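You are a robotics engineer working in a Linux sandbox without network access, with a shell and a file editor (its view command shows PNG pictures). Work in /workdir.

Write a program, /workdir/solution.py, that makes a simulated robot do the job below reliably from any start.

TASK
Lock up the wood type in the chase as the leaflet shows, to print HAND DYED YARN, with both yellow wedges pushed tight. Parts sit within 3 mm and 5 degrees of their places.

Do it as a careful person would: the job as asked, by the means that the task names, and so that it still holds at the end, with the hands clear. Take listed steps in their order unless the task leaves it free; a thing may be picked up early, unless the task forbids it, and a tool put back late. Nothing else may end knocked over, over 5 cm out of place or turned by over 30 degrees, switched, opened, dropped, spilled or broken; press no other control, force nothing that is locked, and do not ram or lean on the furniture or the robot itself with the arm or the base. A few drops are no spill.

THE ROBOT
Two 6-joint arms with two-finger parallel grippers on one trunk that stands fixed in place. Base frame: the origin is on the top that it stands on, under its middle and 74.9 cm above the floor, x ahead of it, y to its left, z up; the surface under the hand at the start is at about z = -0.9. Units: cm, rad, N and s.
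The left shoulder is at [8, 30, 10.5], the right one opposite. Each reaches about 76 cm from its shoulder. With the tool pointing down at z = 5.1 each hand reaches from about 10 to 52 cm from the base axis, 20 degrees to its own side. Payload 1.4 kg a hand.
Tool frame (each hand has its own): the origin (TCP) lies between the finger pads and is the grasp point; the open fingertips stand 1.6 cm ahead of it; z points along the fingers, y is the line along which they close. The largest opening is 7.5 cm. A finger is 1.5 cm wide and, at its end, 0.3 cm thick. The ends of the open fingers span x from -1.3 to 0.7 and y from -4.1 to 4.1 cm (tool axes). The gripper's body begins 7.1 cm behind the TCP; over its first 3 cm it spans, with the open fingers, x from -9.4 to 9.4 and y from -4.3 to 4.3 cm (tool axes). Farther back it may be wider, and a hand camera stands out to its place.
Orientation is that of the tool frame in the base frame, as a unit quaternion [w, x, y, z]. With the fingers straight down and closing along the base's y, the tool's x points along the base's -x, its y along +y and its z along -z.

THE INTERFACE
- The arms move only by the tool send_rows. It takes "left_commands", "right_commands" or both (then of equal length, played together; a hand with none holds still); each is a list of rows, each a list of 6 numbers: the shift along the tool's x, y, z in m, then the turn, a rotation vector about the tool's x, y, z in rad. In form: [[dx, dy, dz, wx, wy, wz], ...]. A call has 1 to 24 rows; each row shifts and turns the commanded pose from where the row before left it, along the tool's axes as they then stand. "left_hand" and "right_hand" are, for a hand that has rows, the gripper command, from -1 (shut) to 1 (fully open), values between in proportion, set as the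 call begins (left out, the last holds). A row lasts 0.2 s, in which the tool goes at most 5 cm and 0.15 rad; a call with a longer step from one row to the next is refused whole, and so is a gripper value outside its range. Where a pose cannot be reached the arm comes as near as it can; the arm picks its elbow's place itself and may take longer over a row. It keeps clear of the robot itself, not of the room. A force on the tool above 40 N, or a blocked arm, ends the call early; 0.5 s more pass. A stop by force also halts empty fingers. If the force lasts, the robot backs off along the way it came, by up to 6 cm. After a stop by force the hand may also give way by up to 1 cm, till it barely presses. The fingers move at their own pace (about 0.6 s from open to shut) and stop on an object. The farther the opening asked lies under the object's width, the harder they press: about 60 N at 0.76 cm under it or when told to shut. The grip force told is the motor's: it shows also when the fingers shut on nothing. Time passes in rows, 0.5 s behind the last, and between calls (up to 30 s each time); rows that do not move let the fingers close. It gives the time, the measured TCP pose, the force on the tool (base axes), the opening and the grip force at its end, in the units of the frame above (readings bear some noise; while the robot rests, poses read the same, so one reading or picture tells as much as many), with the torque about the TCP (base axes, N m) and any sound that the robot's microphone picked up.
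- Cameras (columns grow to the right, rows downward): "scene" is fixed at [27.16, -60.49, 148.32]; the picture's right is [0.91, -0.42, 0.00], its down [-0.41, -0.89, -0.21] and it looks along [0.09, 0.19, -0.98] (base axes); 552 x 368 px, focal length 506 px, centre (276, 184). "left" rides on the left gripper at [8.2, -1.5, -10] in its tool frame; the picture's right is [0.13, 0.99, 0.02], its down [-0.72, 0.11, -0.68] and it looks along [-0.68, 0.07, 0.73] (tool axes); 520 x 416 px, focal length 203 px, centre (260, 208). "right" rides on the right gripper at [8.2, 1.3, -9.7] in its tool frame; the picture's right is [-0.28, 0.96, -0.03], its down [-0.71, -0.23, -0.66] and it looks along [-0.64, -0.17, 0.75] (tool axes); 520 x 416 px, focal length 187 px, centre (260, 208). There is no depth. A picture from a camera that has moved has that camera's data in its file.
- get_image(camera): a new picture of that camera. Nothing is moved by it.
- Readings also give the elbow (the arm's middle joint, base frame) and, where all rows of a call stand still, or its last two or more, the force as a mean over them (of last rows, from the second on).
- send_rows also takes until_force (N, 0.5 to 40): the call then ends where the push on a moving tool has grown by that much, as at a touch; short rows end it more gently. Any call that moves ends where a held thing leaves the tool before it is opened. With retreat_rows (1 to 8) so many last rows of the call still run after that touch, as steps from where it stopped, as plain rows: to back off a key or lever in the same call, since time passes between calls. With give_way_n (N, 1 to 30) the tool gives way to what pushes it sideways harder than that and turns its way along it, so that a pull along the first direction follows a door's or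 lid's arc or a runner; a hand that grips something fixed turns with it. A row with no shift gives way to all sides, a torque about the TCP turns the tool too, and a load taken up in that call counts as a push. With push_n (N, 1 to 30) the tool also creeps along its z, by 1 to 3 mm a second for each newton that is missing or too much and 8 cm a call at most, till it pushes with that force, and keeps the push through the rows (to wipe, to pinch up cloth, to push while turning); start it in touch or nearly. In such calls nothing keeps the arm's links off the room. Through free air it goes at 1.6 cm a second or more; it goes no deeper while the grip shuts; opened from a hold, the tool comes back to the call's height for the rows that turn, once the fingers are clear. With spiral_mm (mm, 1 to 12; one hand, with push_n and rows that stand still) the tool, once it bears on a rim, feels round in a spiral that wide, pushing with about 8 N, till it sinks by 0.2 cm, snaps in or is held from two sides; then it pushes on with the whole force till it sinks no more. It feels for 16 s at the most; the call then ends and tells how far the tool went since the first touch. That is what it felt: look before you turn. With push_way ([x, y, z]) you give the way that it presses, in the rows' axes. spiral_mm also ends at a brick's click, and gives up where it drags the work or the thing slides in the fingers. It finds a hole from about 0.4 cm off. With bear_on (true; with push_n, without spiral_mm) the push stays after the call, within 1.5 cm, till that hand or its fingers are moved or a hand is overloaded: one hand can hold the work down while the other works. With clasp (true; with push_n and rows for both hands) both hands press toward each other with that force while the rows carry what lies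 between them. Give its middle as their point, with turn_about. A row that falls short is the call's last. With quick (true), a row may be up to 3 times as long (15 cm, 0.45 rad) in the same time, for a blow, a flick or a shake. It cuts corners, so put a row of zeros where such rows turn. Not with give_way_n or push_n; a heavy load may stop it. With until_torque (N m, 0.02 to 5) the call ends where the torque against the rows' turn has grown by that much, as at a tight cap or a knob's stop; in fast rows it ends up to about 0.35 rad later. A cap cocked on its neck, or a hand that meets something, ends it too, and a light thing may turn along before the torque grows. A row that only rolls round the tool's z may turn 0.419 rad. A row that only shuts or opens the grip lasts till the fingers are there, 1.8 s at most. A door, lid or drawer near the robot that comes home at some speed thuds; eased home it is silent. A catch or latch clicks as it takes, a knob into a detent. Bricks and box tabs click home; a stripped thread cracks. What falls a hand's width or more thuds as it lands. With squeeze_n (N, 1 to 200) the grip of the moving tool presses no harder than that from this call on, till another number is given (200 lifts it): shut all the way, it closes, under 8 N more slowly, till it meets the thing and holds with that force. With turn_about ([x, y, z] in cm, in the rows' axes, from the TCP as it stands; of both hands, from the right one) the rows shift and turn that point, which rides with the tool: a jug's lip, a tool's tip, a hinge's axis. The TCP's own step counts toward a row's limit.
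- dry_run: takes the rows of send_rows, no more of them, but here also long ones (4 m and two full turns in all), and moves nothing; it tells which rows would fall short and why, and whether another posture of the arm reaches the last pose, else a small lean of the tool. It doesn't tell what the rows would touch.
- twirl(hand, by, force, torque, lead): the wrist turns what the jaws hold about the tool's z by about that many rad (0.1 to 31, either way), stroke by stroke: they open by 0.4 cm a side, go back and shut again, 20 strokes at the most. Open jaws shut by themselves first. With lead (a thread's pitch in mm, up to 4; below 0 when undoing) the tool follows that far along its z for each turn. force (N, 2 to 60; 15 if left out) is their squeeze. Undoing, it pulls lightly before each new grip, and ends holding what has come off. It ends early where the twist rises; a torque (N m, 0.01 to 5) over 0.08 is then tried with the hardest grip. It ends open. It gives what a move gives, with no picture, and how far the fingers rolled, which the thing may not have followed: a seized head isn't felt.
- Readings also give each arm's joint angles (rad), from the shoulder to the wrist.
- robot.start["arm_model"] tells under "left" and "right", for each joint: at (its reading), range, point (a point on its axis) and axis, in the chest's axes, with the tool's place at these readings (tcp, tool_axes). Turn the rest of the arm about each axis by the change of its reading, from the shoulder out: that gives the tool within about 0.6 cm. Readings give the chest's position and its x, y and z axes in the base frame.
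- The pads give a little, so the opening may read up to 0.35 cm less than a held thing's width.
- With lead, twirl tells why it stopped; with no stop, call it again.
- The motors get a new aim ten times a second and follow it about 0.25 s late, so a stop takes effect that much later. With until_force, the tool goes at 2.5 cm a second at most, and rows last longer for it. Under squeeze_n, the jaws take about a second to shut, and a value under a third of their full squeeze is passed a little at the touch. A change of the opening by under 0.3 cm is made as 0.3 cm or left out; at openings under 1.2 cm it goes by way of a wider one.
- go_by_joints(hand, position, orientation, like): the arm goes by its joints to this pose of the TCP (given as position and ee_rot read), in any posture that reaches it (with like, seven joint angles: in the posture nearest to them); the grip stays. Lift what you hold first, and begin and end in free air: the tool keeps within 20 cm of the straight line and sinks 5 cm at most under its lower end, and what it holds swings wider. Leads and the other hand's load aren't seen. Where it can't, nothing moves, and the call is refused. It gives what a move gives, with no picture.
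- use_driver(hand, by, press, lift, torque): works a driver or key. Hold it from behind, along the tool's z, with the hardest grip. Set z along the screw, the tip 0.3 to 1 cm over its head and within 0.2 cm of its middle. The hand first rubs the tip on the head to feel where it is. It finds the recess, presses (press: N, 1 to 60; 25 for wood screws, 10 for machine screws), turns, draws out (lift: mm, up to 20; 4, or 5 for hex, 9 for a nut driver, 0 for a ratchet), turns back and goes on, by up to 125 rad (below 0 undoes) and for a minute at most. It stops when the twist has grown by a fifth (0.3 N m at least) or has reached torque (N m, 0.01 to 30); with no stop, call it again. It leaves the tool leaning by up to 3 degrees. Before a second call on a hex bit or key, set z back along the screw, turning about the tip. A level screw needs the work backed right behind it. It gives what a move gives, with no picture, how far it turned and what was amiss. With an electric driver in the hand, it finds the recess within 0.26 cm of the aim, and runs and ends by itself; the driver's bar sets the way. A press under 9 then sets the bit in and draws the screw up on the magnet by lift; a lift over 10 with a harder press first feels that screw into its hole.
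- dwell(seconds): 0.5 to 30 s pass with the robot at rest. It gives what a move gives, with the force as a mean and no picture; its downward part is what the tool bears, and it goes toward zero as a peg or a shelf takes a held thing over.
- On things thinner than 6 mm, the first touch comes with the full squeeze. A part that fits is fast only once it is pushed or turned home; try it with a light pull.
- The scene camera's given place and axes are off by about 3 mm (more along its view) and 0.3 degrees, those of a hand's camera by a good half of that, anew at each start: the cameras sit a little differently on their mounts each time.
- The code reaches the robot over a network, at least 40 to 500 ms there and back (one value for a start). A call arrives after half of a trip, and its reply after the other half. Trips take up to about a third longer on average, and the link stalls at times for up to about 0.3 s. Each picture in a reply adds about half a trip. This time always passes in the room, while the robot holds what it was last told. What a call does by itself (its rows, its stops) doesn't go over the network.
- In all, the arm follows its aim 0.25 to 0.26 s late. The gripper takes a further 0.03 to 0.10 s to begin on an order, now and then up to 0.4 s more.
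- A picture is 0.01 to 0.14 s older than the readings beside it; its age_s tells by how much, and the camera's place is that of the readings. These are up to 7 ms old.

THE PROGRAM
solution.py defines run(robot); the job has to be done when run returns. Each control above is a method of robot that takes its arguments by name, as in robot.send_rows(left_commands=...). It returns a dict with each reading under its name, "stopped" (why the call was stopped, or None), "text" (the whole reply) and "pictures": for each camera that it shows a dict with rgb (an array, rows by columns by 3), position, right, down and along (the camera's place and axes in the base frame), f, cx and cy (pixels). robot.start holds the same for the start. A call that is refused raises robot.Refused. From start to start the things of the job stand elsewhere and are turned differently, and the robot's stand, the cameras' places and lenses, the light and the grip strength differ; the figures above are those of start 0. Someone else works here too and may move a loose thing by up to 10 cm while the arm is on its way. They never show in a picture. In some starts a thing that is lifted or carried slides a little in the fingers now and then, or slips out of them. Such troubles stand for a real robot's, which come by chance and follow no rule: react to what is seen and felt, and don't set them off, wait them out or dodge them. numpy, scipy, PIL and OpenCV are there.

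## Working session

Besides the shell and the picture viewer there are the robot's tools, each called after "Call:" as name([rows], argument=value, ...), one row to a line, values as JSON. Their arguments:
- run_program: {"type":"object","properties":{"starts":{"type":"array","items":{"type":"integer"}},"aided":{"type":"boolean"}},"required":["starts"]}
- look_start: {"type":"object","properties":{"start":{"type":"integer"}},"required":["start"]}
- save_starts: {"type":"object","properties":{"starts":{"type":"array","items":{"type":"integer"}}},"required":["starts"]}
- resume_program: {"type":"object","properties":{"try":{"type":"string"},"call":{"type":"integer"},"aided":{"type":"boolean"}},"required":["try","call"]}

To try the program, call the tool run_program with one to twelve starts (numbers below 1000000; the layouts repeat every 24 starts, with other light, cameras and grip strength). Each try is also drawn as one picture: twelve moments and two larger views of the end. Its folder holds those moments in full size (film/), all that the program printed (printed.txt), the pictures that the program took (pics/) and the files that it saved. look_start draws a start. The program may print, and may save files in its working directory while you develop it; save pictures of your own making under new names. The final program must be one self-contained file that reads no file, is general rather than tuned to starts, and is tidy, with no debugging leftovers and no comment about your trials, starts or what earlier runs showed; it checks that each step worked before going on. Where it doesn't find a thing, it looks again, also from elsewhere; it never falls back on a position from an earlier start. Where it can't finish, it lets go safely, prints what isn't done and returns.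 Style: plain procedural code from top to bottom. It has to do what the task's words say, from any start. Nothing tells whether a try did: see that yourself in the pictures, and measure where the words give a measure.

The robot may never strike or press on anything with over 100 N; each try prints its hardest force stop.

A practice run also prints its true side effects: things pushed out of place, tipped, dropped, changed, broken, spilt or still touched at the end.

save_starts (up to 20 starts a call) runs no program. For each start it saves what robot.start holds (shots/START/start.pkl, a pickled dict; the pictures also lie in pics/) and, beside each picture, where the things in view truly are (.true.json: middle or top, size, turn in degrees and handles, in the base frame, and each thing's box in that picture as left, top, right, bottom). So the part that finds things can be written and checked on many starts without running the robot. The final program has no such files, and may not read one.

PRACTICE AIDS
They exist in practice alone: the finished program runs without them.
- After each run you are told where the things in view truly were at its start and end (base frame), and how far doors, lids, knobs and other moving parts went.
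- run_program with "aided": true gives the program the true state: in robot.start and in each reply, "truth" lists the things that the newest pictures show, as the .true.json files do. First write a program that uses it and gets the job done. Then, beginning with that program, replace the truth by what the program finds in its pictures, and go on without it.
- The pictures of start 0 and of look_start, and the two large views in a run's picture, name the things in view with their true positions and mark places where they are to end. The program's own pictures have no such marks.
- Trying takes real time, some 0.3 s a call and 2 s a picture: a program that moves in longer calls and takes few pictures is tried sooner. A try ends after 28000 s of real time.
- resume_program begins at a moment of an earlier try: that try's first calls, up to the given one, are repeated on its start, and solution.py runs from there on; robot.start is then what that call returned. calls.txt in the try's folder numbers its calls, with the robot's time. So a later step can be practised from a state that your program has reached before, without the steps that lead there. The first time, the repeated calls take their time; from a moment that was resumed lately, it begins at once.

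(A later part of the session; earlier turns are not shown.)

Call:
run_program(starts=[89,90,91,92,93,94,95,97,98,99])

```text
start 89: the program ran to its end; ended at 4139 s after 1554 calls; force stops 0; side effects: none; picture: runs/053_start89/film.png
truly, at the start (base frame, cm): iron chase middle [48.1, -26.0, 0.0], turned -49.0 degrees; letter d block middle [56.8, -37.2, 0.3], turned -75.0 degrees; letter n block middle [68.1, -61.5, 0.3], turned -95.0 degrees; letter a block middle [34.2, -39.2, 0.3], turned -18.0 degrees; letter h block middle [66.9, -28.5, 0.3], turned -47.0 degrees; furniture strip middle [72.6, -38.9, 0.1], turned 115.0 degrees; letter d block middle [20.4, -29.3, 0.3], turned 36.0 degrees; letter e block middle [12.4, -16.1, 0.3], turned -112.0 degrees; letter y block middle [45.8, 11.9, 0.3], turned -15.0 degrees; letter d block middle [19.0, -11.0, 0.3], turned 145.0 degrees; furniture strip middle [42.7, -49.3, 0.1], turned -46.0 degrees; letter n block middle [27.6, -15.9, 0.3], turned 125.0 degrees; letter r block middle [33.4, -12.5, 0.3], turned 161.0 degrees; letter a block middle [25.4, -7.9, 0.3], turned 131.0 degrees; letter y block middle [44.2, -5.5, 0.3], turned -163.0 degrees; dark taper stick middle [46.2, -68.5, 0.1], turned 54.0 degrees
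truly, at the end (base frame, cm): iron chase middle [48.1, -26.0, 0.0], turned -49.0 degrees; letter d block middle [45.1, -19.9, 0.8], turned -49.0 degrees; letter n block middle [41.1, -23.3, 0.8], turned -49.0 degrees; letter a block middle [45.1, -27.9, 0.8], turned -49.0 degrees; letter h block middle [55.4, -23.8, 0.8], turned -49.0 degrees; furniture strip middle [46.3, -25.3, 0.6], turned 131.0 degrees; letter d block middle [51.5, -27.3, 0.8], turned -49.0 degrees; letter e block middle [47.1, -22.2, 0.8], turned -49.0 degrees; letter y block middle [47.4, -30.6, 0.8], turned -49.0 degrees; letter d block middle [49.0, -16.5, 0.8], turned -49.0 degrees; furniture strip middle [50.3, -21.9, 0.6], turned -49.0 degrees; letter n block middle [51.1, -18.9, 0.8], turned -49.0 degrees; letter r block middle [43.0, -25.5, 0.8], turned -49.0 degrees; letter a block middle [53.3, -21.3, 0.8], turned -49.0 degrees; letter y block middle [49.2, -24.7, 0.8], turned -49.0 degrees; dark taper stick middle [50.6, -31.3, 0.0], turned 41.0 degrees
Giving up: the dark taper will not go into its place
Not done: part 15 (dark taper) is not in its place.
Not done: part 16 (red taper) is not in its place.
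Not done: part 17 (wedge) is not in its place.
Not done: part 18 (wedge) is not in its place.

start 90: the program ran to its end; ended at 2230 s after 794 calls; force stops 0; side effects: none; picture: runs/053_start90/film.png
truly, at the start (base frame, cm): iron chase middle [29.2, -28.4, 0.2], turned -88.0 degrees; letter d block middle [43.3, -20.3, 0.4], turned 106.0 degrees; letter n block middle [20.0, 7.2, 0.4], turned -41.0 degrees; letter a block middle [7.0, -7.8, 0.4], turned -171.0 degrees; letter h block middle [33.9, -68.9, 0.4], turned 138.0 degrees; furniture strip middle [60.7, -58.5, 0.2], turned 85.0 degrees; letter d block middle [14.5, -29.5, 0.4], turned -144.0 degrees; letter e block middle [44.2, -51.6, 0.4], turned 91.0 degrees; letter y block middle [47.3, -63.0, 0.4], turned 29.0 degrees; letter d block middle [46.3, -0.1, 0.4], turned -90.0 degrees; furniture strip middle [26.4, -50.4, 0.2], turned 23.0 degrees; letter n block middle [13.8, -12.3, 0.4], turned 76.0 degrees; letter r block middle [19.3, -7.9, 0.4], turned -60.0 degrees; letter a block middle [41.7, -14.4, 0.4], turned -98.0 degrees; letter y block middle [26.7, -10.7, 0.4], turned 46.0 degrees; dark taper stick middle [4.5, -55.6, 0.2], turned 178.0 degrees
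truly, at the end (base frame, cm): iron chase middle [29.2, -28.3, 0.2], turned -88.0 degrees; letter d block middle [35.9, -21.5, 1.0], turned -88.0 degrees; letter n block middle [25.5, -21.8, 1.0], turned -88.0 degrees; letter a block middle [25.7, -27.9, 1.0], turned -88.0 degrees; letter h block middle [36.3, -31.2, 1.0], turned -88.0 degrees; furniture strip middle [28.3, -26.6, 0.7], turned 92.0 degrees; letter d block middle [31.1, -31.4, 1.0], turned -88.0 degrees; letter e block middle [30.8, -24.7, 1.0], turned -88.0 degrees; letter y block middle [25.8, -31.4, 1.0], turned -88.0 degrees; letter d block middle [30.7, -21.7, 1.0], turned -88.0 degrees; furniture strip middle [33.5, -26.4, 0.7], turned -88.0 degrees; letter n block middle [36.0, -24.6, 1.0], turned -88.0 degrees; letter r block middle [25.6, -24.8, 1.0], turned -88.0 degrees; letter a block middle [36.2, -27.9, 1.0], turned -88.0 degrees; letter y block middle [30.9, -28.0, 1.0], turned -88.0 degrees; dark taper stick middle [31.2, -34.5, 0.7], turned 2.0 degrees

start 91: the program ran to its end; ended at 1940 s after 796 calls; force stops 0; side effects: none; picture: runs/053_start91/film.png
truly, at the start (base frame, cm): iron chase middle [30.4, -8.8, 0.3], turned -83.0 degrees; letter d block middle [46.0, 1.1, 0.6], turned -17.0 degrees; letter n block middle [13.4, 12.1, 0.6], turned 58.0 degrees; letter a block middle [10.9, 4.3, 0.6], turned -137.0 degrees; letter h block middle [39.9, -28.3, 0.6], turned 170.0 degrees; furniture strip middle [29.9, -37.1, 0.4], turned -177.0 degrees; letter d block middle [47.2, -28.0, 0.6], turned 47.0 degrees; letter e block middle [14.9, 28.0, 0.6], turned -122.0 degrees; letter y block middle [22.5, 21.2, 0.6], turned -32.0 degrees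; letter d block middle [21.8, 11.0, 0.6], turned 19.0 degrees; furniture strip middle [16.5, -32.7, 0.4], turned -83.0 degrees; letter n block middle [33.6, 28.9, 0.6], turned 134.0 degrees; letter r block middle [39.9, -43.1, 0.6], turned 112.0 degrees; letter a block middle [30.2, 8.9, 0.6], turned -16.0 degrees; letter y block middle [44.3, 9.4, 0.6], turned -108.0 degrees; dark taper stick middle [13.0, -16.6, 0.4], turned -69.0 degrees
truly, at the end (base frame, cm): iron chase middle [30.4, -8.8, 0.3], turned -83.0 degrees; letter d block middle [37.0, -0.8, 1.2], turned -83.0 degrees; letter n block middle [25.8, -2.1, 1.2], turned 97.0 degrees; letter a block middle [26.5, -8.6, 1.2], turned -83.0 degrees; letter h block middle [38.2, -11.3, 1.2], turned 97.0 degrees; furniture strip middle [34.8, -6.4, 0.9], turned -83.0 degrees; letter d block middle [32.6, -11.9, 1.2], turned -83.0 degrees; letter e block middle [31.8, -4.8, 1.2], turned -83.0 degrees; letter y block middle [32.2, -8.2, 1.2], turned -83.0 degrees; letter d block middle [31.4, -1.5, 1.2], turned -83.0 degrees; furniture strip middle [29.2, -7.0, 0.9], turned 97.0 degrees; letter n block middle [37.4, -4.2, 1.2], turned 97.0 degrees; letter r block middle [26.1, -5.2, 1.2], turned -83.0 degrees; letter a block middle [37.8, -7.7, 1.2], turned -83.0 degrees; letter y block middle [27.0, -12.4, 1.2], turned -83.0 degrees; dark taper stick middle [33.0, -15.2, 0.9], turned 7.0 degrees

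start 92: the program ran to its end; ended at 2121 s after 863 calls; force stops 0; side effects: none; picture: runs/053_start92/film.png
truly, at the start (base frame, cm): iron chase middle [40.6, -26.3, 0.5], turned -50.0 degrees; letter d block middle [41.9, -4.0, 0.8], turned -101.0 degrees; letter n block middle [51.7, -14.2, 0.8], turned 74.0 degrees; letter a block middle [27.8, -38.5, 0.8], turned 54.0 degrees; letter h block middle [58.3, -21.6, 0.8], turned -56.0 degrees; furniture strip middle [79.2, -39.2, 0.5], turned -41.0 degrees; letter d block middle [35.0, -10.1, 0.8], turned -21.0 degrees; letter e block middle [21.7, -2.2, 0.8], turned -144.0 degrees; letter y block middle [62.2, -28.6, 0.8], turned 89.0 degrees; letter d block middle [26.2, -45.1, 0.8], turned 160.0 degrees; furniture strip middle [50.5, -42.9, 0.5], turned 36.0 degrees; letter n block middle [72.5, -48.2, 0.8], turned -132.0 degrees; letter r block middle [13.4, -8.2, 0.8], turned 112.0 degrees; letter a block middle [39.0, 11.0, 0.8], turned -123.0 degrees; letter y block middle [44.0, -60.6, 0.8], turned -5.0 degrees; dark taper stick middle [54.1, -48.2, 0.5], turned -158.0 degrees
truly, at the end (base frame, cm): iron chase middle [40.6, -26.3, 0.5], turned -50.0 degrees; letter d block middle [44.3, -27.8, 1.4], turned -50.0 degrees; letter n block middle [44.1, -18.6, 1.4], turned 130.0 degrees; letter a block middle [46.4, -21.4, 1.4], turned -50.0 degrees; letter h block middle [48.7, -24.1, 1.4], turned -50.0 degrees; furniture strip middle [38.7, -25.5, 1.1], turned -50.0 degrees; letter d block middle [41.9, -15.9, 1.4], turned -50.0 degrees; letter e block middle [39.6, -22.2, 1.4], turned -50.0 degrees; letter y block middle [39.7, -31.3, 1.4], turned -50.0 degrees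; letter d block middle [37.5, -19.6, 1.4], turned -50.0 degrees; furniture strip middle [43.1, -21.8, 1.1], turned -50.0 degrees; letter n block middle [33.0, -23.2, 1.4], turned -50.0 degrees; letter r block middle [35.1, -25.7, 1.4], turned -50.0 degrees; letter a block middle [37.3, -28.3, 1.4], turned -50.0 degrees; letter y block middle [41.9, -24.9, 1.4], turned -50.0 degrees; dark taper stick middle [46.5, -30.4, 1.1], turned 40.0 degrees

start 93: the program ran to its end; ended at 1669 s after 708 calls; force stops 0; side effects: none; picture: runs/053_start93/film.png
truly, at the start (base frame, cm): iron chase middle [22.7, -16.5, 0.0], turned 14.0 degrees; letter d block middle [46.7, -4.2, 0.3], turned 90.0 degrees; letter n block middle [16.7, 23.1, 0.3], turned 33.0 degrees; letter a block middle [11.0, -0.2, 0.3], turned -144.0 degrees; letter h block middle [18.9, 7.2, 0.3], turned 102.0 degrees; furniture strip middle [44.9, -18.2, 0.0], turned 46.0 degrees; letter d block middle [44.9, 5.6, 0.3], turned 118.0 degrees; letter e block middle [23.8, 1.3, 0.3], turned 169.0 degrees; letter y block middle [60.7, -44.6, 0.3], turned -77.0 degrees; letter d block middle [46.4, -30.1, 0.3], turned -87.0 degrees; furniture strip middle [32.4, -52.1, 0.0], turned -107.0 degrees; letter n block middle [27.5, 21.9, 0.3], turned 177.0 degrees; letter r block middle [12.8, 10.3, 0.3], turned 168.0 degrees; letter a block middle [55.7, -30.3, 0.3], turned 37.0 degrees; letter y block middle [34.2, -31.7, 0.3], turned 134.0 degrees; dark taper stick middle [43.7, -45.2, 0.0], turned 109.0 degrees
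truly, at the end (base frame, cm): iron chase middle [22.7, -16.4, 0.0], turned 14.0 degrees; letter d block middle [25.6, -13.8, 0.9], turned 14.0 degrees; letter n block middle [17.2, -9.8, 0.9], turned 14.0 degrees; letter a block middle [20.7, -9.0, 0.9], turned 14.0 degrees; letter h block middle [24.3, -8.1, 0.9], turned -166.0 degrees; furniture strip middle [19.7, -12.2, 0.6], turned 14.0 degrees; letter d block middle [13.7, -10.7, 0.9], turned 14.0 degrees; letter e block middle [18.4, -15.5, 0.9], turned 14.0 degrees; letter y block middle [26.8, -19.5, 0.9], turned 14.0 degrees; letter d block middle [15.1, -16.3, 0.9], turned 14.0 degrees; furniture strip middle [21.1, -17.9, 0.6], turned 14.0 degrees; letter n block middle [16.4, -22.0, 0.9], turned -166.0 degrees; letter r block middle [19.6, -21.2, 0.9], turned 14.0 degrees; letter a block middle [23.0, -20.4, 0.9], turned 14.0 degrees; letter y block middle [21.9, -14.7, 0.9], turned 14.0 degrees; dark taper stick middle [29.0, -12.9, 0.6], turned 104.0 degrees

start 94: the program ran to its end; ended at 2246 s after 871 calls; force stops 0; side effects: none; picture: runs/053_start94/film.png
truly, at the start (base frame, cm): iron chase middle [22.4, -17.4, 0.3], turned -85.0 degrees; letter d block middle [-2.6, 9.1, 0.6], turned -126.0 degrees; letter n block middle [20.4, 7.7, 0.6], turned -130.0 degrees; letter a block middle [36.3, 16.5, 0.6], turned -146.0 degrees; letter h block middle [31.9, 28.5, 0.6], turned -96.0 degrees; furniture strip middle [23.0, -32.9, 0.3], turned 13.0 degrees; letter d block middle [5.6, 16.0, 0.6], turned 84.0 degrees; letter e block middle [36.8, -32.1, 0.6], turned 16.0 degrees; letter y block middle [36.4, -3.7, 0.6], turned 92.0 degrees; letter d block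 middle [32.7, 2.4, 0.6], turned 121.0 degrees; furniture strip middle [16.6, -47.8, 0.3], turned 103.0 degrees; letter n block middle [40.7, -14.9, 0.6], turned -101.0 degrees; letter r block middle [41.0, -41.2, 0.6], turned 5.0 degrees; letter a block middle [19.7, 23.5, 0.6], turned 52.0 degrees; letter y block middle [12.8, 16.0, 0.6], turned 177.0 degrees; dark taper stick middle [49.1, -31.8, 0.3], turned 18.0 degrees
truly, at the end (base frame, cm): iron chase middle [22.4, -17.3, 0.3], turned -86.0 degrees; letter d block middle [23.6, -10.6, 1.1], turned -86.0 degrees; letter n block middle [18.4, -11.0, 1.1], turned -86.0 degrees; letter a block middle [18.8, -17.0, 1.1], turned -86.0 degrees; letter h block middle [29.5, -19.9, 1.1], turned -86.0 degrees; furniture strip middle [26.6, -15.3, 0.8], turned -86.0 degrees; letter d block middle [24.3, -20.3, 1.1], turned -86.0 degrees; letter e block middle [23.8, -13.7, 1.1], turned -86.0 degrees; letter y block middle [19.1, -20.5, 1.1], turned -86.0 degrees; letter d block middle [28.8, -10.2, 1.1], turned -86.0 degrees; furniture strip middle [21.4, -15.7, 0.8], turned -86.0 degrees; letter n block middle [29.1, -13.4, 1.1], turned 94.0 degrees; letter r block middle [18.6, -13.9, 1.1], turned -86.0 degrees; letter a block middle [29.3, -16.6, 1.1], turned -86.0 degrees; letter y block middle [24.1, -16.9, 1.1], turned -86.0 degrees; dark taper stick middle [24.6, -23.4, 0.8], turned 4.0 degrees

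start 95: the program ran to its end; ended at 2043 s after 750 calls; force stops 0; side effects: none; picture: runs/053_start95/film.png
truly, at the start (base frame, cm): iron chase middle [28.5, 1.2, 0.0], turned -80.0 degrees; letter d block middle [10.8, 3.8, 0.3], turned 98.0 degrees; letter n block middle [42.2, -19.5, 0.3], turned -120.0 degrees; letter h block middle [8.9, -2.2, 0.3], turned 23.0 degrees; furniture strip middle [21.4, -19.9, 0.0], turned 19.0 degrees; letter d block middle [44.2, -6.9, 0.3], turned 165.0 degrees; letter e block middle [51.5, 21.3, 0.3], turned -10.0 degrees; letter y block middle [25.0, 35.0, 0.3], turned -91.0 degrees; letter d block middle [18.4, 16.9, 0.3], turned 86.0 degrees; furniture strip middle [40.0, -29.2, 0.0], turned -110.0 degrees; letter n block middle [28.2, 27.9, 0.3], turned 13.0 degrees; letter r block middle [48.4, -32.3, 0.3], turned 114.0 degrees; letter a block middle [42.3, 15.2, 0.3], turned 156.0 degrees; letter y block middle [1.2, 14.0, 0.3], turned 108.0 degrees; dark taper stick middle [26.3, -33.9, 0.0], turned -3.0 degrees; red taper stick middle [24.3, -27.8, 0.0], turned 1.0 degrees
truly, at the end (base frame, cm): iron chase middle [28.5, 1.2, 0.0], turned -80.0 degrees; letter d block middle [30.7, -1.5, 0.8], turned -80.0 degrees; letter n block middle [34.6, 5.7, 0.8], turned -80.0 degrees; letter a block middle [25.0, 1.2, 0.8], turned -80.0 degrees; letter h block middle [35.7, -0.6, 0.8], turned -80.0 degrees; furniture strip middle [32.3, 3.7, 0.5], turned 100.0 degrees; letter d block middle [34.0, 8.7, 0.8], turned -80.0 degrees; letter e block middle [29.5, 4.9, 0.8], turned -80.0 degrees; letter y block middle [30.1, 1.8, 0.8], turned -80.0 degrees; letter d block middle [29.0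, 7.8, 0.8], turned -80.0 degrees; furniture strip middle [27.3, 2.7, 0.5], turned -80.0 degrees; letter n block middle [24.0, 7.0, 0.8], turned -80.0 degrees; letter r block middle [24.5, 4.2, 0.8], turned -80.0 degrees; letter a block middle [35.1, 2.6, 0.8], turned -80.0 degrees; letter y block middle [25.6, -2.2, 0.8], turned -80.0 degrees; dark taper stick middle [31.3, -4.4, 0.5], turned 10.0 degrees

start 97: the program ran to its end; ended at 2116 s after 867 calls; force stops 0; side effects: none; picture: runs/053_start97/film.png
truly, at the start (base frame, cm): iron chase middle [29.9, -21.9, 0.0], turned -42.0 degrees; letter d block middle [16.9, 13.2, 0.3], turned 135.0 degrees; letter n block middle [30.5, -0.5, 0.3], turned -29.0 degrees; letter a block middle [22.6, -5.7, 0.3], turned 137.0 degrees; letter h block middle [39.8, -8.4, 0.3], turned -145.0 degrees; furniture strip middle [30.3, -55.6, 0.0], turned -12.0 degrees; letter d block middle [66.5, -45.9, 0.3], turned -27.0 degrees; letter e block middle [25.3, -44.0, 0.3], turned 109.0 degrees; letter y block middle [21.1, -37.7, 0.3], turned -141.0 degrees; letter d block middle [50.0, -22.8, 0.3], turned 29.0 degrees; furniture strip middle [45.3, -38.9, 0.0], turned 49.0 degrees; letter n block middle [-9.5, -21.3, 0.3], turned -89.0 degrees; letter r block middle [47.0, -15.8, 0.3], turned -143.0 degrees; letter a block middle [-8.1, -5.3, 0.3], turned -32.0 degrees; letter y block middle [66.0, -30.9, 0.3], turned 150.0 degrees; dark taper stick middle [36.1, -39.0, 0.0], turned 49.0 degrees
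truly, at the end (base frame, cm): iron chase middle [29.9, -21.9, 0.0], turned -42.0 degrees; letter d block middle [29.6, -11.1, 0.9], turned -42.0 degrees; letter n block middle [32.2, -13.5, 0.9], turned 138.0 degrees; letter a block middle [35.0, -15.9, 0.9], turned -42.0 degrees; letter h block middle [37.8, -18.4, 0.9], turned 138.0 degrees; furniture strip middle [27.7, -21.3, 0.6], turned -42.0 degrees; letter d block middle [33.8, -22.8, 0.9], turned -42.0 degrees; letter e block middle [28.2, -17.8, 0.9], turned -42.0 degrees; letter y block middle [30.9, -20.2, 0.9], turned -42.0 degrees; letter d block middle [25.7, -15.5, 0.9], turned -42.0 degrees; furniture strip middle [31.7, -16.9, 0.6], turned -42.0 degrees; letter n block middle [21.6, -19.8, 0.9], turned -42.0 degrees; letter r block middle [24.1, -22.0, 0.9], turned -42.0 degrees; letter a block middle [26.7, -24.4, 0.9], turned -42.0 degrees; letter y block middle [29.7, -27.0, 0.9], turned -42.0 degrees; dark taper stick middle [36.4, -25.1, 0.6], turned 48.0 degrees

start 98: the program ran to its end; ended at 2190 s after 776 calls; force stops 0; side effects: none; picture: runs/053_start98/film.png
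truly, at the start (base frame, cm): iron chase middle [31.4, 4.7, 0.1], turned -98.0 degrees; letter d block middle [32.8, 31.2, 0.4], turned -92.0 degrees; letter n block middle [48.1, 9.4, 0.4], turned -60.0 degrees; letter a block middle [53.2, 32.2, 0.4], turned 171.0 degrees; letter h block middle [44.6, -8.9, 0.4], turned 36.0 degrees; furniture strip middle [14.9, -9.6, 0.1], turned 2.0 degrees; letter d block middle [20.3, 25.8, 0.4], turned -100.0 degrees; letter e block middle [26.2, 25.3, 0.4], turned -3.0 degrees; letter y block middle [33.9, 23.8, 0.4], turned -91.0 degrees; letter d block middle [1.4, -17.9, 0.4], turned -61.0 degrees; furniture strip middle [22.8, -20.1, 0.1], turned 166.0 degrees; letter n block middle [47.4, 26.0, 0.4], turned -12.0 degrees; letter r block middle [46.3, 2.5, 0.4], turned 79.0 degrees; letter a block middle [28.8, 37.7, 0.4], turned -168.0 degrees; letter y block middle [10.0, 10.0, 0.4], turned -144.0 degrees; dark taper stick middle [31.1, -13.7, 0.1], turned 172.0 degrees
truly, at the end (base frame, cm): iron chase middle [31.4, 4.7, 0.1], turned -98.0 degrees; letter d block middle [34.0, 11.3, 0.9], turned -98.0 degrees; letter n block middle [28.6, 12.1, 0.9], turned -98.0 degrees; letter a block middle [27.8, 5.8, 0.9], turned -98.0 degrees; letter h block middle [38.1, 0.5, 0.9], turned 82.0 degrees; furniture strip middle [36.1, 5.9, 0.7], turned -98.0 degrees; letter d block middle [39.5, 10.6, 0.9], turned -98.0 degrees; letter e block middle [33.6, 8.2, 0.9], turned -98.0 degrees; letter y block middle [33.2, 4.8, 0.9], turned -98.0 degrees; letter d block middle [32.7, 1.3, 0.9], turned -98.0 degrees; furniture strip middle [30.6, 6.7, 0.7], turned -98.0 degrees; letter n block middle [39.0, 7.3, 0.9], turned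 -98.0 degrees; letter r block middle [28.2, 9.1, 0.9], turned -98.0 degrees; letter a block middle [38.6, 3.9, 0.9], turned -98.0 degrees; letter y block middle [27.3, 2.2, 0.9], turned -98.0 degrees; dark taper stick middle [32.3, -2.0, 0.7], turned -8.0 degrees

start 99: the program ran to its end; ended at 1775 s after 777 calls; force stops 0; side effects: none; picture: runs/053_start99/film.png
truly, at the start (base frame, cm): iron chase middle [34.3, -0.2, 0.4], turned -93.0 degrees; letter d block middle [48.2, 32.9, 0.7], turned 130.0 degrees; letter n block middle [53.4, 27.2, 0.7], turned -103.0 degrees; letter a block middle [35.5, -30.0, 0.7], turned 102.0 degrees; letter h block middle [42.3, -16.8, 0.7], turned 76.0 degrees; furniture strip middle [23.0, -37.0, 0.5], turned -152.0 degrees; letter d block middle [16.1, -5.5, 0.7], turned 109.0 degrees; letter e block middle [25.6, 18.6, 0.7], turned -103.0 degrees; letter y block middle [49.8, 17.7, 0.7], turned -51.0 degrees; letter d block middle [36.9, 16.9, 0.7], turned 141.0 degrees; furniture strip middle [25.1, -22.7, 0.5], turned 168.0 degrees; letter n block middle [40.9, -22.7, 0.7], turned -105.0 degrees; letter r block middle [33.5, -20.2, 0.7], turned -106.0 degrees; letter a block middle [30.7, 28.9, 0.7], turned -172.0 degrees; letter y block middle [18.2, 13.0, 0.7], turned 38.0 degrees; dark taper stick middle [41.6, -40.9, 0.5], turned 8.0 degrees
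truly, at the end (base frame, cm): iron chase middle [34.3, -0.2, 0.4], turned -93.0 degrees; letter d block middle [35.9, -3.6, 1.3], turned -93.0 degrees; letter n block middle [30.8, 7.0, 1.3], turned -93.0 degrees; letter a block middle [41.6, -0.4, 1.3], turned -93.0 degrees; letter h block middle [41.4, -3.9, 1.3], turned 87.0 degrees; furniture strip middle [33.4, 1.7, 1.0], turned -93.0 degrees; letter d block middle [36.4, 6.7, 1.3], turned -93.0 degrees; letter e block middle [36.2, 3.4, 1.3], turned -93.0 degrees; letter y block middle [36.1, 0.0, 1.3], turned -93.0 degrees; letter d block middle [41.9, 6.4, 1.3], turned -93.0 degrees; furniture strip middle [38.9, 1.4, 1.0], turned -93.0 degrees; letter n block middle [41.8, 3.1, 1.3], turned -93.0 degrees; letter r block middle [30.7, 3.9, 1.3], turned -93.0 degrees; letter a block middle [30.6, 0.6, 1.3], turned -93.0 degrees; letter y block middle [30.4, -3.1, 1.3], turned -93.0 degrees; dark taper stick middle [35.8, -6.9, 1.0], turned -3.0 degrees
```

```bash
cd /workdir && python dev/ver.py runs/053_start{89,90,91,92,93,94,95,97,98,99} 2>&1 | tail -40; cat dev/ver.py | head -60
```

```text
runs/053_start89 []
Traceback (most recent call last):
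  File "/workdir/dev/ver.py", line 64, in <module>
    print(run,[(v.name,round(v.score,1)) for v in V],flush=True); pickle.dump([(v.name,v.M,v.score) for v in V],open(f'v/ver_{run}.pkl','wb')); ims=[]
                                                                                                                ~~~~^^^^^^^^^^^^^^^^^^^^^^^^^
FileNotFoundError: [Errno 2] No such file or directory: 'v/ver_runs/053_start89.pkl'
# ver.py RUN... : the last hand pictures are registered on the glyphs alone; targets are drawn, wedge offsets fitted
exec(open('dev/h.py').read())
from scipy.optimize import minimize
S=leaflet_steps(); R0=20
n=22*R0; ink=np.zeros((n,n),np.uint8); area=np.zeros((n,n),np.uint8)
px=lambda P,R=R0,n=n:np.round((P[:,:2]*[R,-R]+n/2-.5)*16).astype(np.int32)
for s in S:
    if s.kind in GLYPHS:
        cv2.fillPoly(area,[px(SHAPES[s.kind].outline+s.spot[:2])],255,8,4)
        for i,l in enumerate(GLYPHS[s.kind]): cv2.fillPoly(ink,[px(np.reshape(l,(-1,2))/100+s.spot[:2])],255*(i==0),cv2.LINE_AA,4)
yy,xx=np.nonzero(area[::2,::2]); P=np.c_[(2*xx+.5-n/2)/R0,-(2*yy+.5-n/2)/R0,0*xx+2.27]; val=cv2.GaussianBlur(ink,(0,0),1.5)[2*yy,2*xx]/127.5-1
which=np.array([np.abs((P[:,:2]-s.spot[:2])/SHAPES[s.kind].outline.max(0)).max(1) for s in S if s.kind in GLYPHS]).argmin(0)
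def proj(v,M,Q):
    c=apply(M,Q); return c[:,:2]/np.maximum(c[:,2:],.1)*v.f+[259.5,207.5]
def smp(im,uv):
    uv=np.float32(uv); k=len(uv); uv=np.r_[uv,np.zeros((-k%1000,2),np.float32)].reshape(-1,1000,2)
    r=cv2.remap(im,uv,None,cv2.INTER_LINEAR); return r.reshape(-1,*im.shape[2:])[:k]
def score(v,M,g,st=1):
    uv=proj(v,M,P[::st]); a,w=smp(g,uv).T; t=val[::st]; k=which[::st]; B=lambda x:np.bincount(k,x*w,12); N=B(1+0*a)+1e-3
    c=B(a*t)-B(a)*B(t)/N; return (c/np.sqrt(np.abs((B(a*a)-B(a)**2/N+.003*N)*(B(t*t)-B(t)**2/N))+1e-3)*N/np.bincount(k,minlength=12)).sum()
def six(p):
    M=shift(*p[:3]); M[:3,:3]=Rotation.from_rotvec(p[3:]/8).as_matrix(); return shift(-2,2,2)@M@shift(2,-2,-2)
def views_of(run,count):
    V=[]
    for f in [f for f in sorted(glob.glob(f'runs/{run}/pics/*.png'),key=lambda f:int(os.path.basename(f).split('_')[0])) if 'scene' not in f][-count:]:
        d=json.load(open(f[:-3]+'json')); F=np.eye(4); F[:3]=np.array([d[k] for k in('right','down','along','position')]).T
        rgb=cv2.imread(f)[...,::-1].copy(); g=-np.log(rgb[...,0]/255.+.1).astype(np.float32)
        l=cv2.GaussianBlur(np.log(rgb/255.+.1),(0,0),5); m=np.ones_like(g); m[190:]=(l[...,0]-l[...,2])[190:]>np.median((l[...,0]-l[...,2])[350:,220:300])+.15
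        V.append(Record(name=os.path.basename(f)[:-4],F=F,f=d['f'],rgb=rgb,g=[np.dstack([cv2.GaussianBlur(g,(0,0),b),m]) for b in(2.5,.7)]))
    return V
def coarse(v):
    R=3; c=v.F[:3,3]; Q=lattice(spread(36,1/R)[::-1],spread(36,1/R),[2.5])[:,[1,0,2]]+[*c[:2],0]; k=int(len(Q)**.5)
    a,w=smp(v.g[1],proj(v,inverse(v.F),Q)).T; a,w=a.reshape(k,k),w.reshape(k,k); B=lambda x:cv2.GaussianBlur(x*w,(0,0),4)/(cv2.GaussianBlur(w,(0,0),4)+1e-3); a=a-B(a); a=np.float32(w*a/np.sqrt(B(a*a)+.01)); best=[]
    T=cv2.GaussianBlur(np.float32((ink/127.5-1-val.mean())*(area>0)),(0,0),3)
    for sc in(.9,.97,1.04,1.12):
        for yaw in range(0,360,4):
            A=cv2.getRotationMatrix2D((n/2,n/2),yaw,sc*R/R0); A[:,2]+=42-n/2; r=cv2.matchTemplate(a,cv2.warpAffine(T,A,(85,85)),cv2.TM_CCORR); _,m,_,(x,y)=cv2.minMaxLoc(r)
            best.append((m/sc**2,sc,yaw,Q.reshape(k,k,3)[y+42,x+42]))
    best.sort(key=lambda b:-b[0]); out=[]
    for b in best:
        if all(abs(wrap(b[2]-o[2],360))>12 for o in out): out.append(b)
    return [inverse(v.F)@shift(*q)@spin(2,np.radians(yaw))@scaled(sc)@shift(0,0,-2.27) for _,sc,yaw,q in out[:2]]
def fit(v):
    res=[]
    for M in coarse(v):
        for g,st in((v.g[0],7),(v.g[1],3)):
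            r=minimize(lambda p:-score(v,M@six(p),g,st),np.zeros(6),method='BFGS',options=dict(eps=.01,maxiter=40)); M=M@six(r.x)
        res.append((-r.fun,M))
    v.score,M=max(res,key=lambda r:r[0]); r=minimize(lambda p:-score(v,M@six(p),v.g[1],2),np.zeros(6),method='Nelder-Mead',options=dict(initial_simplex=np.r_[np.zeros((1,6)),np.eye(6)*.08],maxfev=400)); v.M=M@six(r.x); v.score=-r.fun
def top(v,mid,half,R,z):
    Q=lattice(spread(half[1],1/R)[::-1],spread(half[0],1/R),[z])[:,[1,0,2]]+[*mid,0]; w=len(spread(half[0],1/R)); im=smp(v.rgb,proj(v,v.M,Q)).reshape(-1,w,3); im=(255*(im/255.)**.65).astype(np.uint8); eye=np.linalg.inv(v.M)[:3,3]
    for s in S[-4:]:
        sh=SHAPES[s.kind]; Q=apply(at_spot(s.spot),np.c_[sh.outline,np.full(4,sh.top)]); Q=eye+(Q-eye)*(eye[2]-z)/(eye[2]-Q[:,2:]); C=(Q[:,:2]-mid)*[R,-R]+[w//2,len(im)//2]
        for a,b in zip(C,np.roll(C,1,0)):
            for c in np.linspace(a,b,max(2,int(length(a-b)/7))): cv2.circle(im,tuple(np.round(c*16).astype(int)),12,(0,0,255) if s.kind=='wedge' else (0,255,255),-1,cv2.LINE_AA,4)
    return im
def quality(v,s):
    Q=lattice([-2,0,2],[-1,0,1],[2.08]); Q=apply(at_spot(s.spot),Q); uv=proj(v,v.M,Q); eye=np.linalg.inv(v.M)[:3,3]-Q[4]
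    return (v.score>1.5)*min(v.score,5)*smp(v.g[1],uv)[:,1].mean()**3*eye[2]/length(eye)**2
if __name__=='__main__':
```

View /workdir/runs/053_start89/film.png

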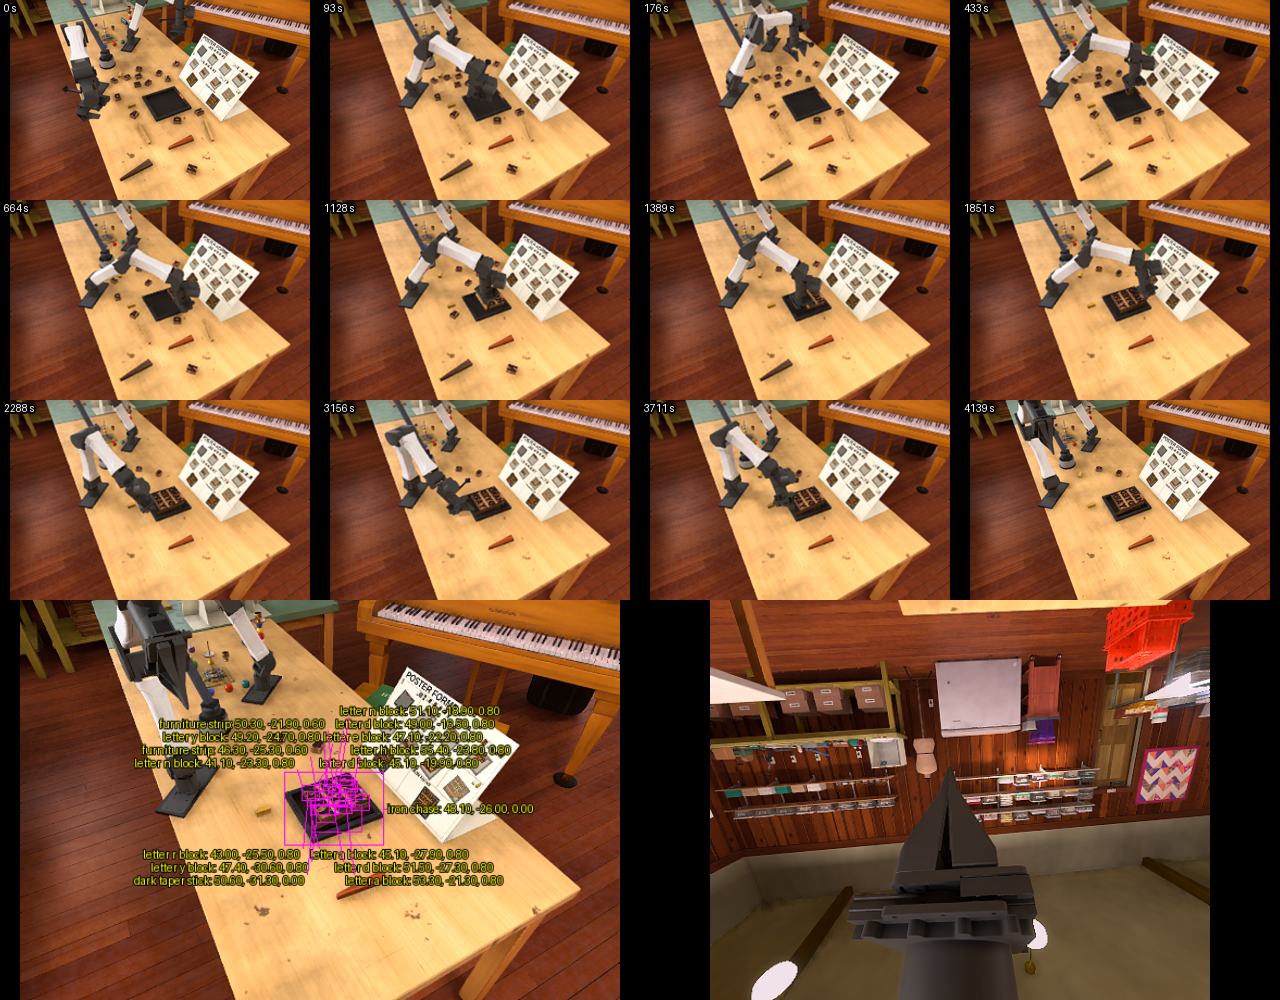

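```bash
cd /workdir && for s in 90 91 92 93 94 95 97 98 99; do (python dev/ver.py 053_start$s > v/ver_$s.log 2>&1 &) ; done; sleep 200; cat v/ver_9*.log; nproc; pgrep -f ver.py | wc -l
```

```text
053_start90 [('828_right', np.float64(8.3)), ('830_right', np.float64(8.2)), ('833_right', np.float64(8.9)), ('849_right', np.float64(9.8)), ('851_right', np.float64(9.2))]
053_start91 [('828_right', np.float64(9.0)), ('830_right', np.float64(7.9)), ('833_right', np.float64(8.7)), ('849_right', np.float64(9.6)), ('851_right', np.float64(7.4))]
053_start92 [('900_right', np.float64(9.3)), ('902_right', np.float64(3.4)), ('904_right', np.float64(8.3)), ('918_right', np.float64(8.9)), ('920_right', np.float64(7.7))]
053_start93 [('741_right', np.float64(9.2)), ('743_right', np.float64(7.9)), ('746_right', np.float64(6.1)), ('760_right', np.float64(7.3)), ('762_right', np.float64(7.9))]
053_start94 [('908_right', np.float64(9.6)), ('910_right', np.float64(4.4)), ('912_right', np.float64(6.3)), ('927_right', np.float64(7.4)), ('929_right', np.float64(10.1))]
053_start95 [('785_left', np.float64(9.9)), ('787_left', np.float64(10.3)), ('789_left', np.float64(9.5)), ('803_left', np.float64(10.1)), ('805_left', np.float64(10.3))]
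053_start97 [('894_right', np.float64(9.2)), ('896_right', np.float64(6.5)), ('909_right', np.float64(7.2)), ('924_right', np.float64(8.4)), ('926_right', np.float64(2.5))]
053_start98 [('811_right', np.float64(9.6)), ('813_right', np.float64(10.3)), ('815_right', np.float64(6.6)), ('829_right', np.float64(7.5)), ('831_right', np.float64(6.9))]
053_start99 [('808_left', np.float64(8.8)), ('810_left', np.float64(9.6)), ('813_left', np.float64(9.9)), ('828_left', np.float64(10.1)), ('831_left', np.float64(10.8))]
2
0
```

```bash
cd /workdir && ls runs/053_start89 runs/053_start89/pics | head -20; ls runs/053_start89/pics | wc -l; cat dev/pm.py; awk 'NR%40==0' runs/053_start89/calls.txt | cut -c1-150
```

```text
runs/053_start89:
calls.txt
film
film.png
pics
printed.txt
solution.py

runs/053_start89/pics:
000_left.json
000_left.png
000_right.json
000_right.png
000_scene.json
000_scene.png
004_scene.json
004_scene.png
005_scene.json
005_scene.png
008_right.json
872
# pm.py RUN FROM TO [scale] [cols] : montage of the program's pictures
import sys,glob,os,cv2,numpy as np
run,a,b=sys.argv[1],int(sys.argv[2]),int(sys.argv[3]); k=float(sys.argv[4]) if len(sys.argv)>4 else .5; c=int(sys.argv[5]) if len(sys.argv)>5 else 5
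num=lambda f:int(os.path.basename(f).split('_')[0]); ims=[]
for f in sorted(glob.glob(f'runs/{run}/pics/*.png'),key=num):
    if a<=num(f)<=b and 'scene' not in f:
        im=cv2.resize(cv2.imread(f)[::-1,::-1][90:],None,fx=k,fy=k,interpolation=cv2.INTER_AREA); im=(255*(im/255)**.7).astype(np.uint8); cv2.putText(im,os.path.basename(f)[:-4],(2,12),0,.45,(0,255,255)); ims.append(im)
print(len(ims)); ims+=[ims[0]*0]*(-len(ims)%c); cv2.imwrite('v/a.png',np.vstack([np.hstack(ims[i:i+c]) for i in range(0,len(ims),c)]))
40 165.0 s send_rows
80 312.7 s send_rows
120 428.0 s send_rows
160 509.7 s send_rows
200 597.7 s get_image
240 675.8 s go_by_joints
280 755.6 s send_rows
320 837.8 s get_image
360 926.9 s send_rows
400 1011.6 s send_rows
440 1100.4 s send_rows
480 1181.3 s get_image
520 1258.0 s get_image
560 1346.6 s send_rows
600 1430.2 s send_rows
640 1511.1 s send_rows
680 1619.1 s send_rows
720 1690.5 s send_rows
760 1778.1 s send_rows
800 1881.1 s get_image
840 2001.3 s send_rows
880 2112.5 s send_rows
920 2236.8 s send_rows
960 2358.6 s get_image
1000 2479.3 s get_image
1040 2608.1 s send_rows
1080 2721.8 s send_rows
1120 2835.3 s send_rows
1160 2961.2 s send_rows
1200 3071.2 s get_image
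1240 3186.1 s get_image
1280 3317.3 s get_image
1320 3432.3 s get_image
1360 3563.2 s send_rows
1400 3679.5 s get_image
1440 3806.4 s send_rows
1480 3915.8 s send_rows
1520 4037.9 s send_rows
```

```bash
cd /workdir && python dev/verm.py v/m1.png 053_start{90,91,92,93,94} ; python dev/verm.py v/m2.png 053_start{95,97,98,99}; cat dev/verm.py | head -30; sed -n 60,80p dev/ver.py
```

```text
import sys,cv2,numpy as np
ims=[cv2.imread(f'v/ver_{r}.png') for r in sys.argv[2:]]; ims+=[ims[0]*0]*(len(ims)%2)
cv2.imwrite(sys.argv[1],np.vstack([np.hstack(ims[i:i+2]) for i in range(0,len(ims),2)]))
if __name__=='__main__':
  for run in sys.argv[1:]:
    V=views_of(run,5)
    for v in V: fit(v)
    print(run,[(v.name,round(v.score,1)) for v in V],flush=True); pickle.dump([(v.name,v.M,v.score) for v in V],open(f'v/ver_{run}.pkl','wb')); ims=[]
    v=max(V[-3:],key=lambda v:v.score); ims.append(top(v,[0,0],[11,11.5],14,2.08)); cv2.putText(ims[-1],f'{run} {v.name}',(3,12),0,.4,(0,255,255))
    v=max(V,key=lambda v:quality(v,S[-2])); a=top(v,S[-2].spot[:2]-[1,0],[3,5.75],28,2.08); cv2.putText(a,v.name,(3,12),0,.4,(0,255,255))
    v=max(V[-2:],key=lambda v:quality(v,S[-1])); b=np.rot90(top(v,S[-1].spot[:2]+[0,1],[8.05,3.5],20,2.08)).copy(); cv2.putText(b,v.name,(3,12),0,.4,(0,255,255))
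    h=min(map(len,[ims[0],a,b])); cv2.imwrite(f'v/ver_{run}.png',np.hstack([i[:h] for i in(ims[0],a,b)])[...,::-1])
```

View /workdir/v/m1.png

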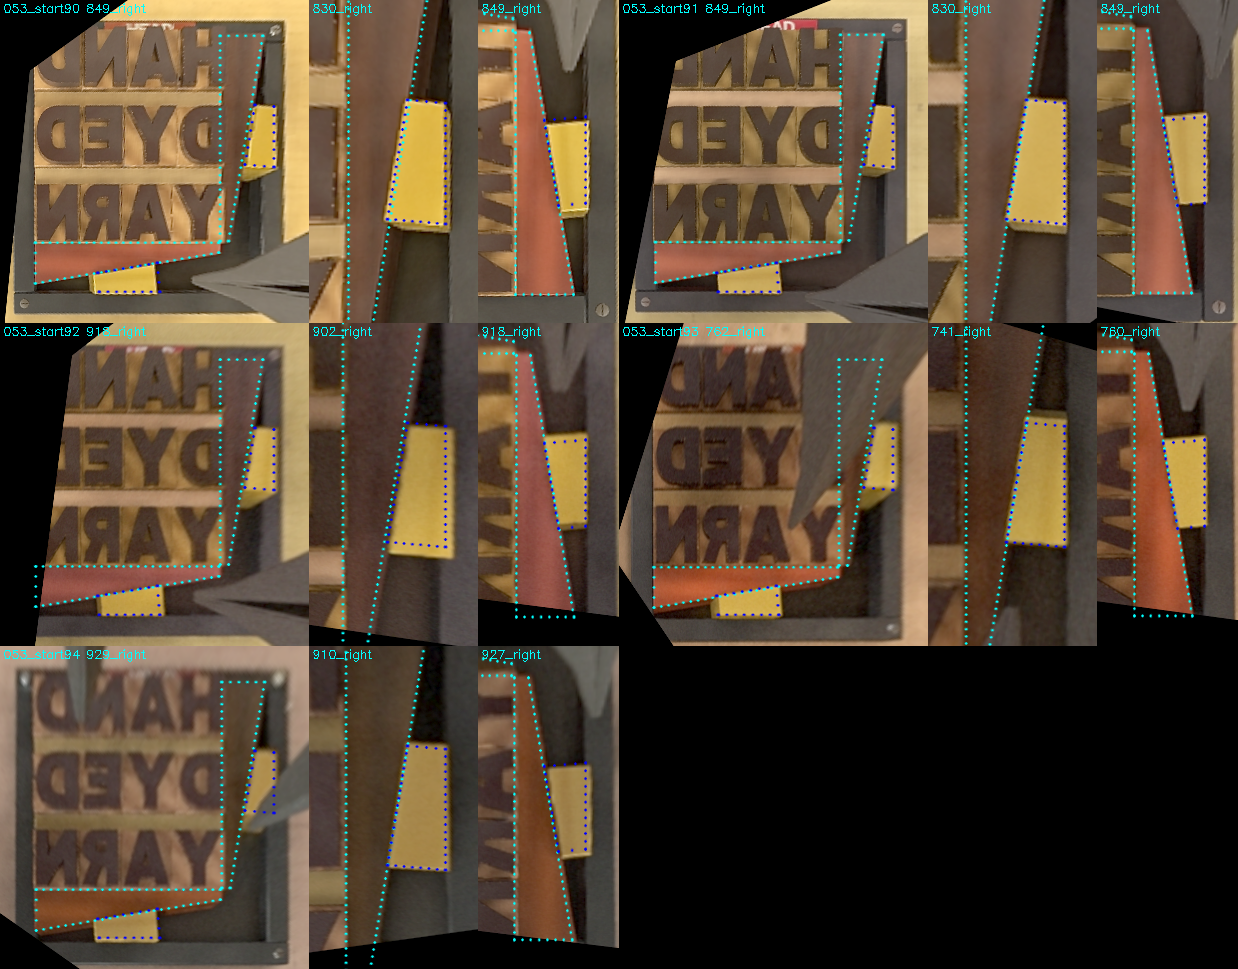

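View /workdir/v/m2.png

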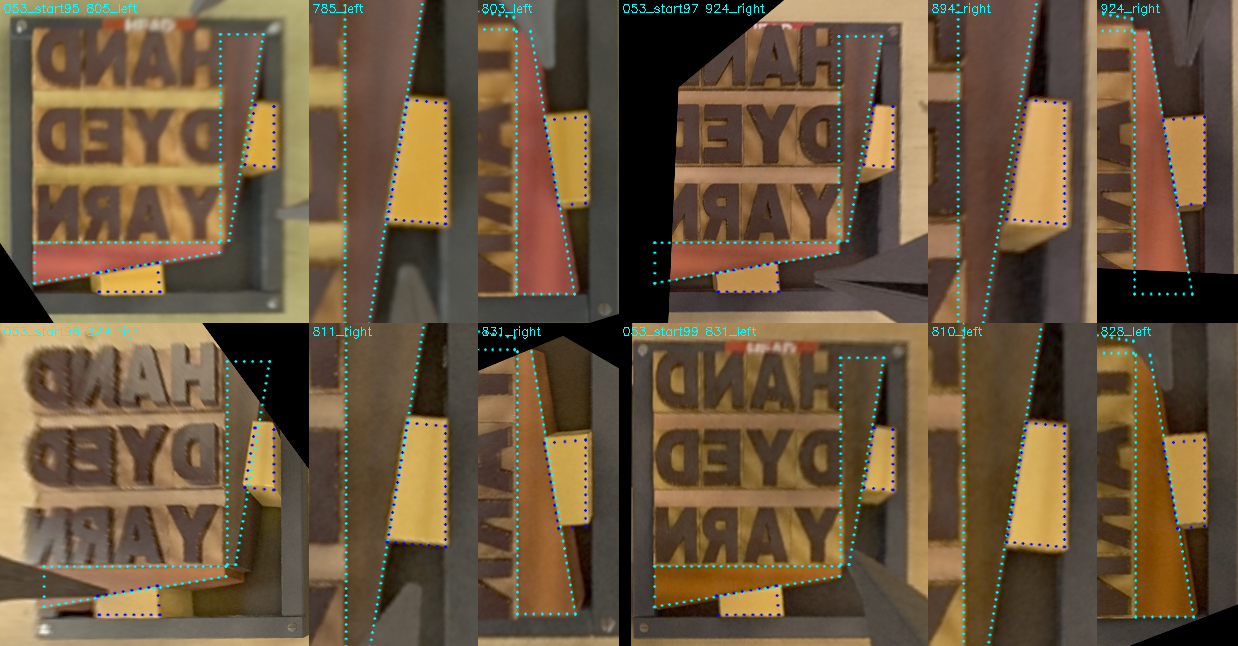

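```bash
cd /workdir && python dev/pm.py 053_start89 790 900 0.4 6
```

```text
33
```

View /workdir/v/a.png

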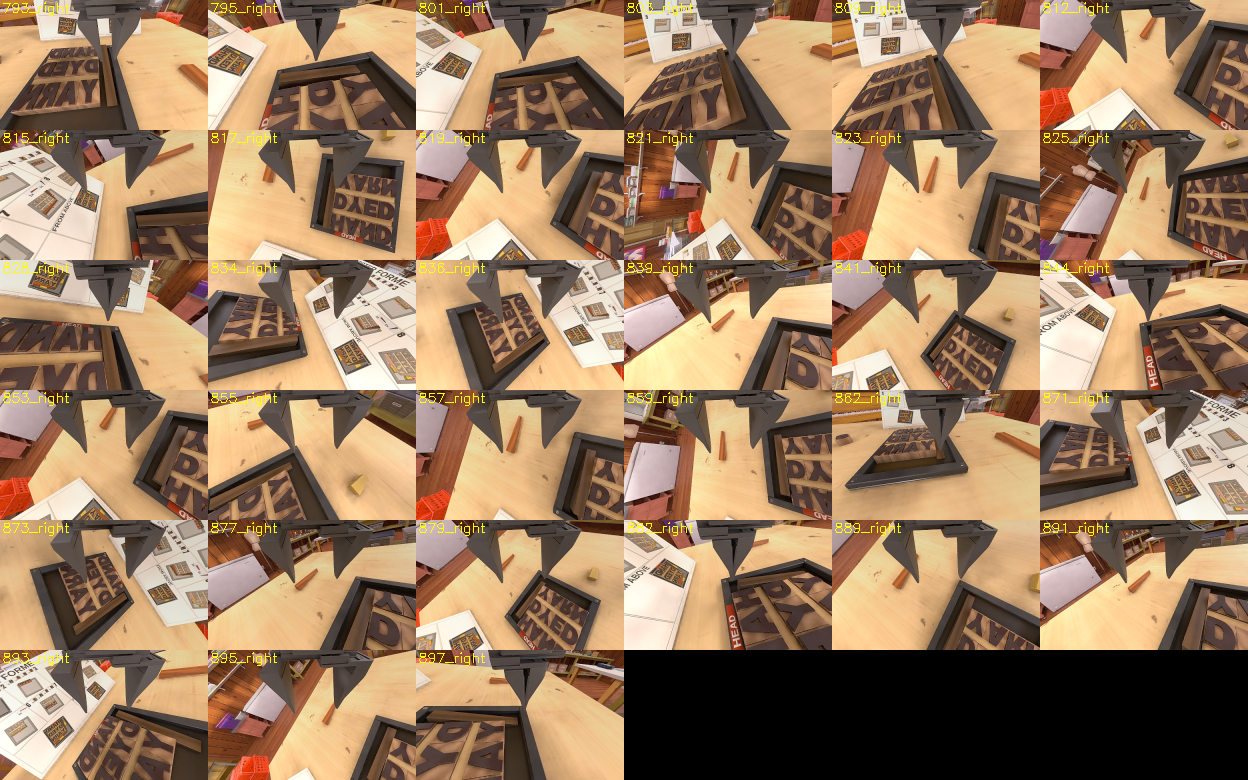

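```bash
cd /workdir && python dev/pm.py 053_start89 700 792 0.4 6
```

```text
24
```

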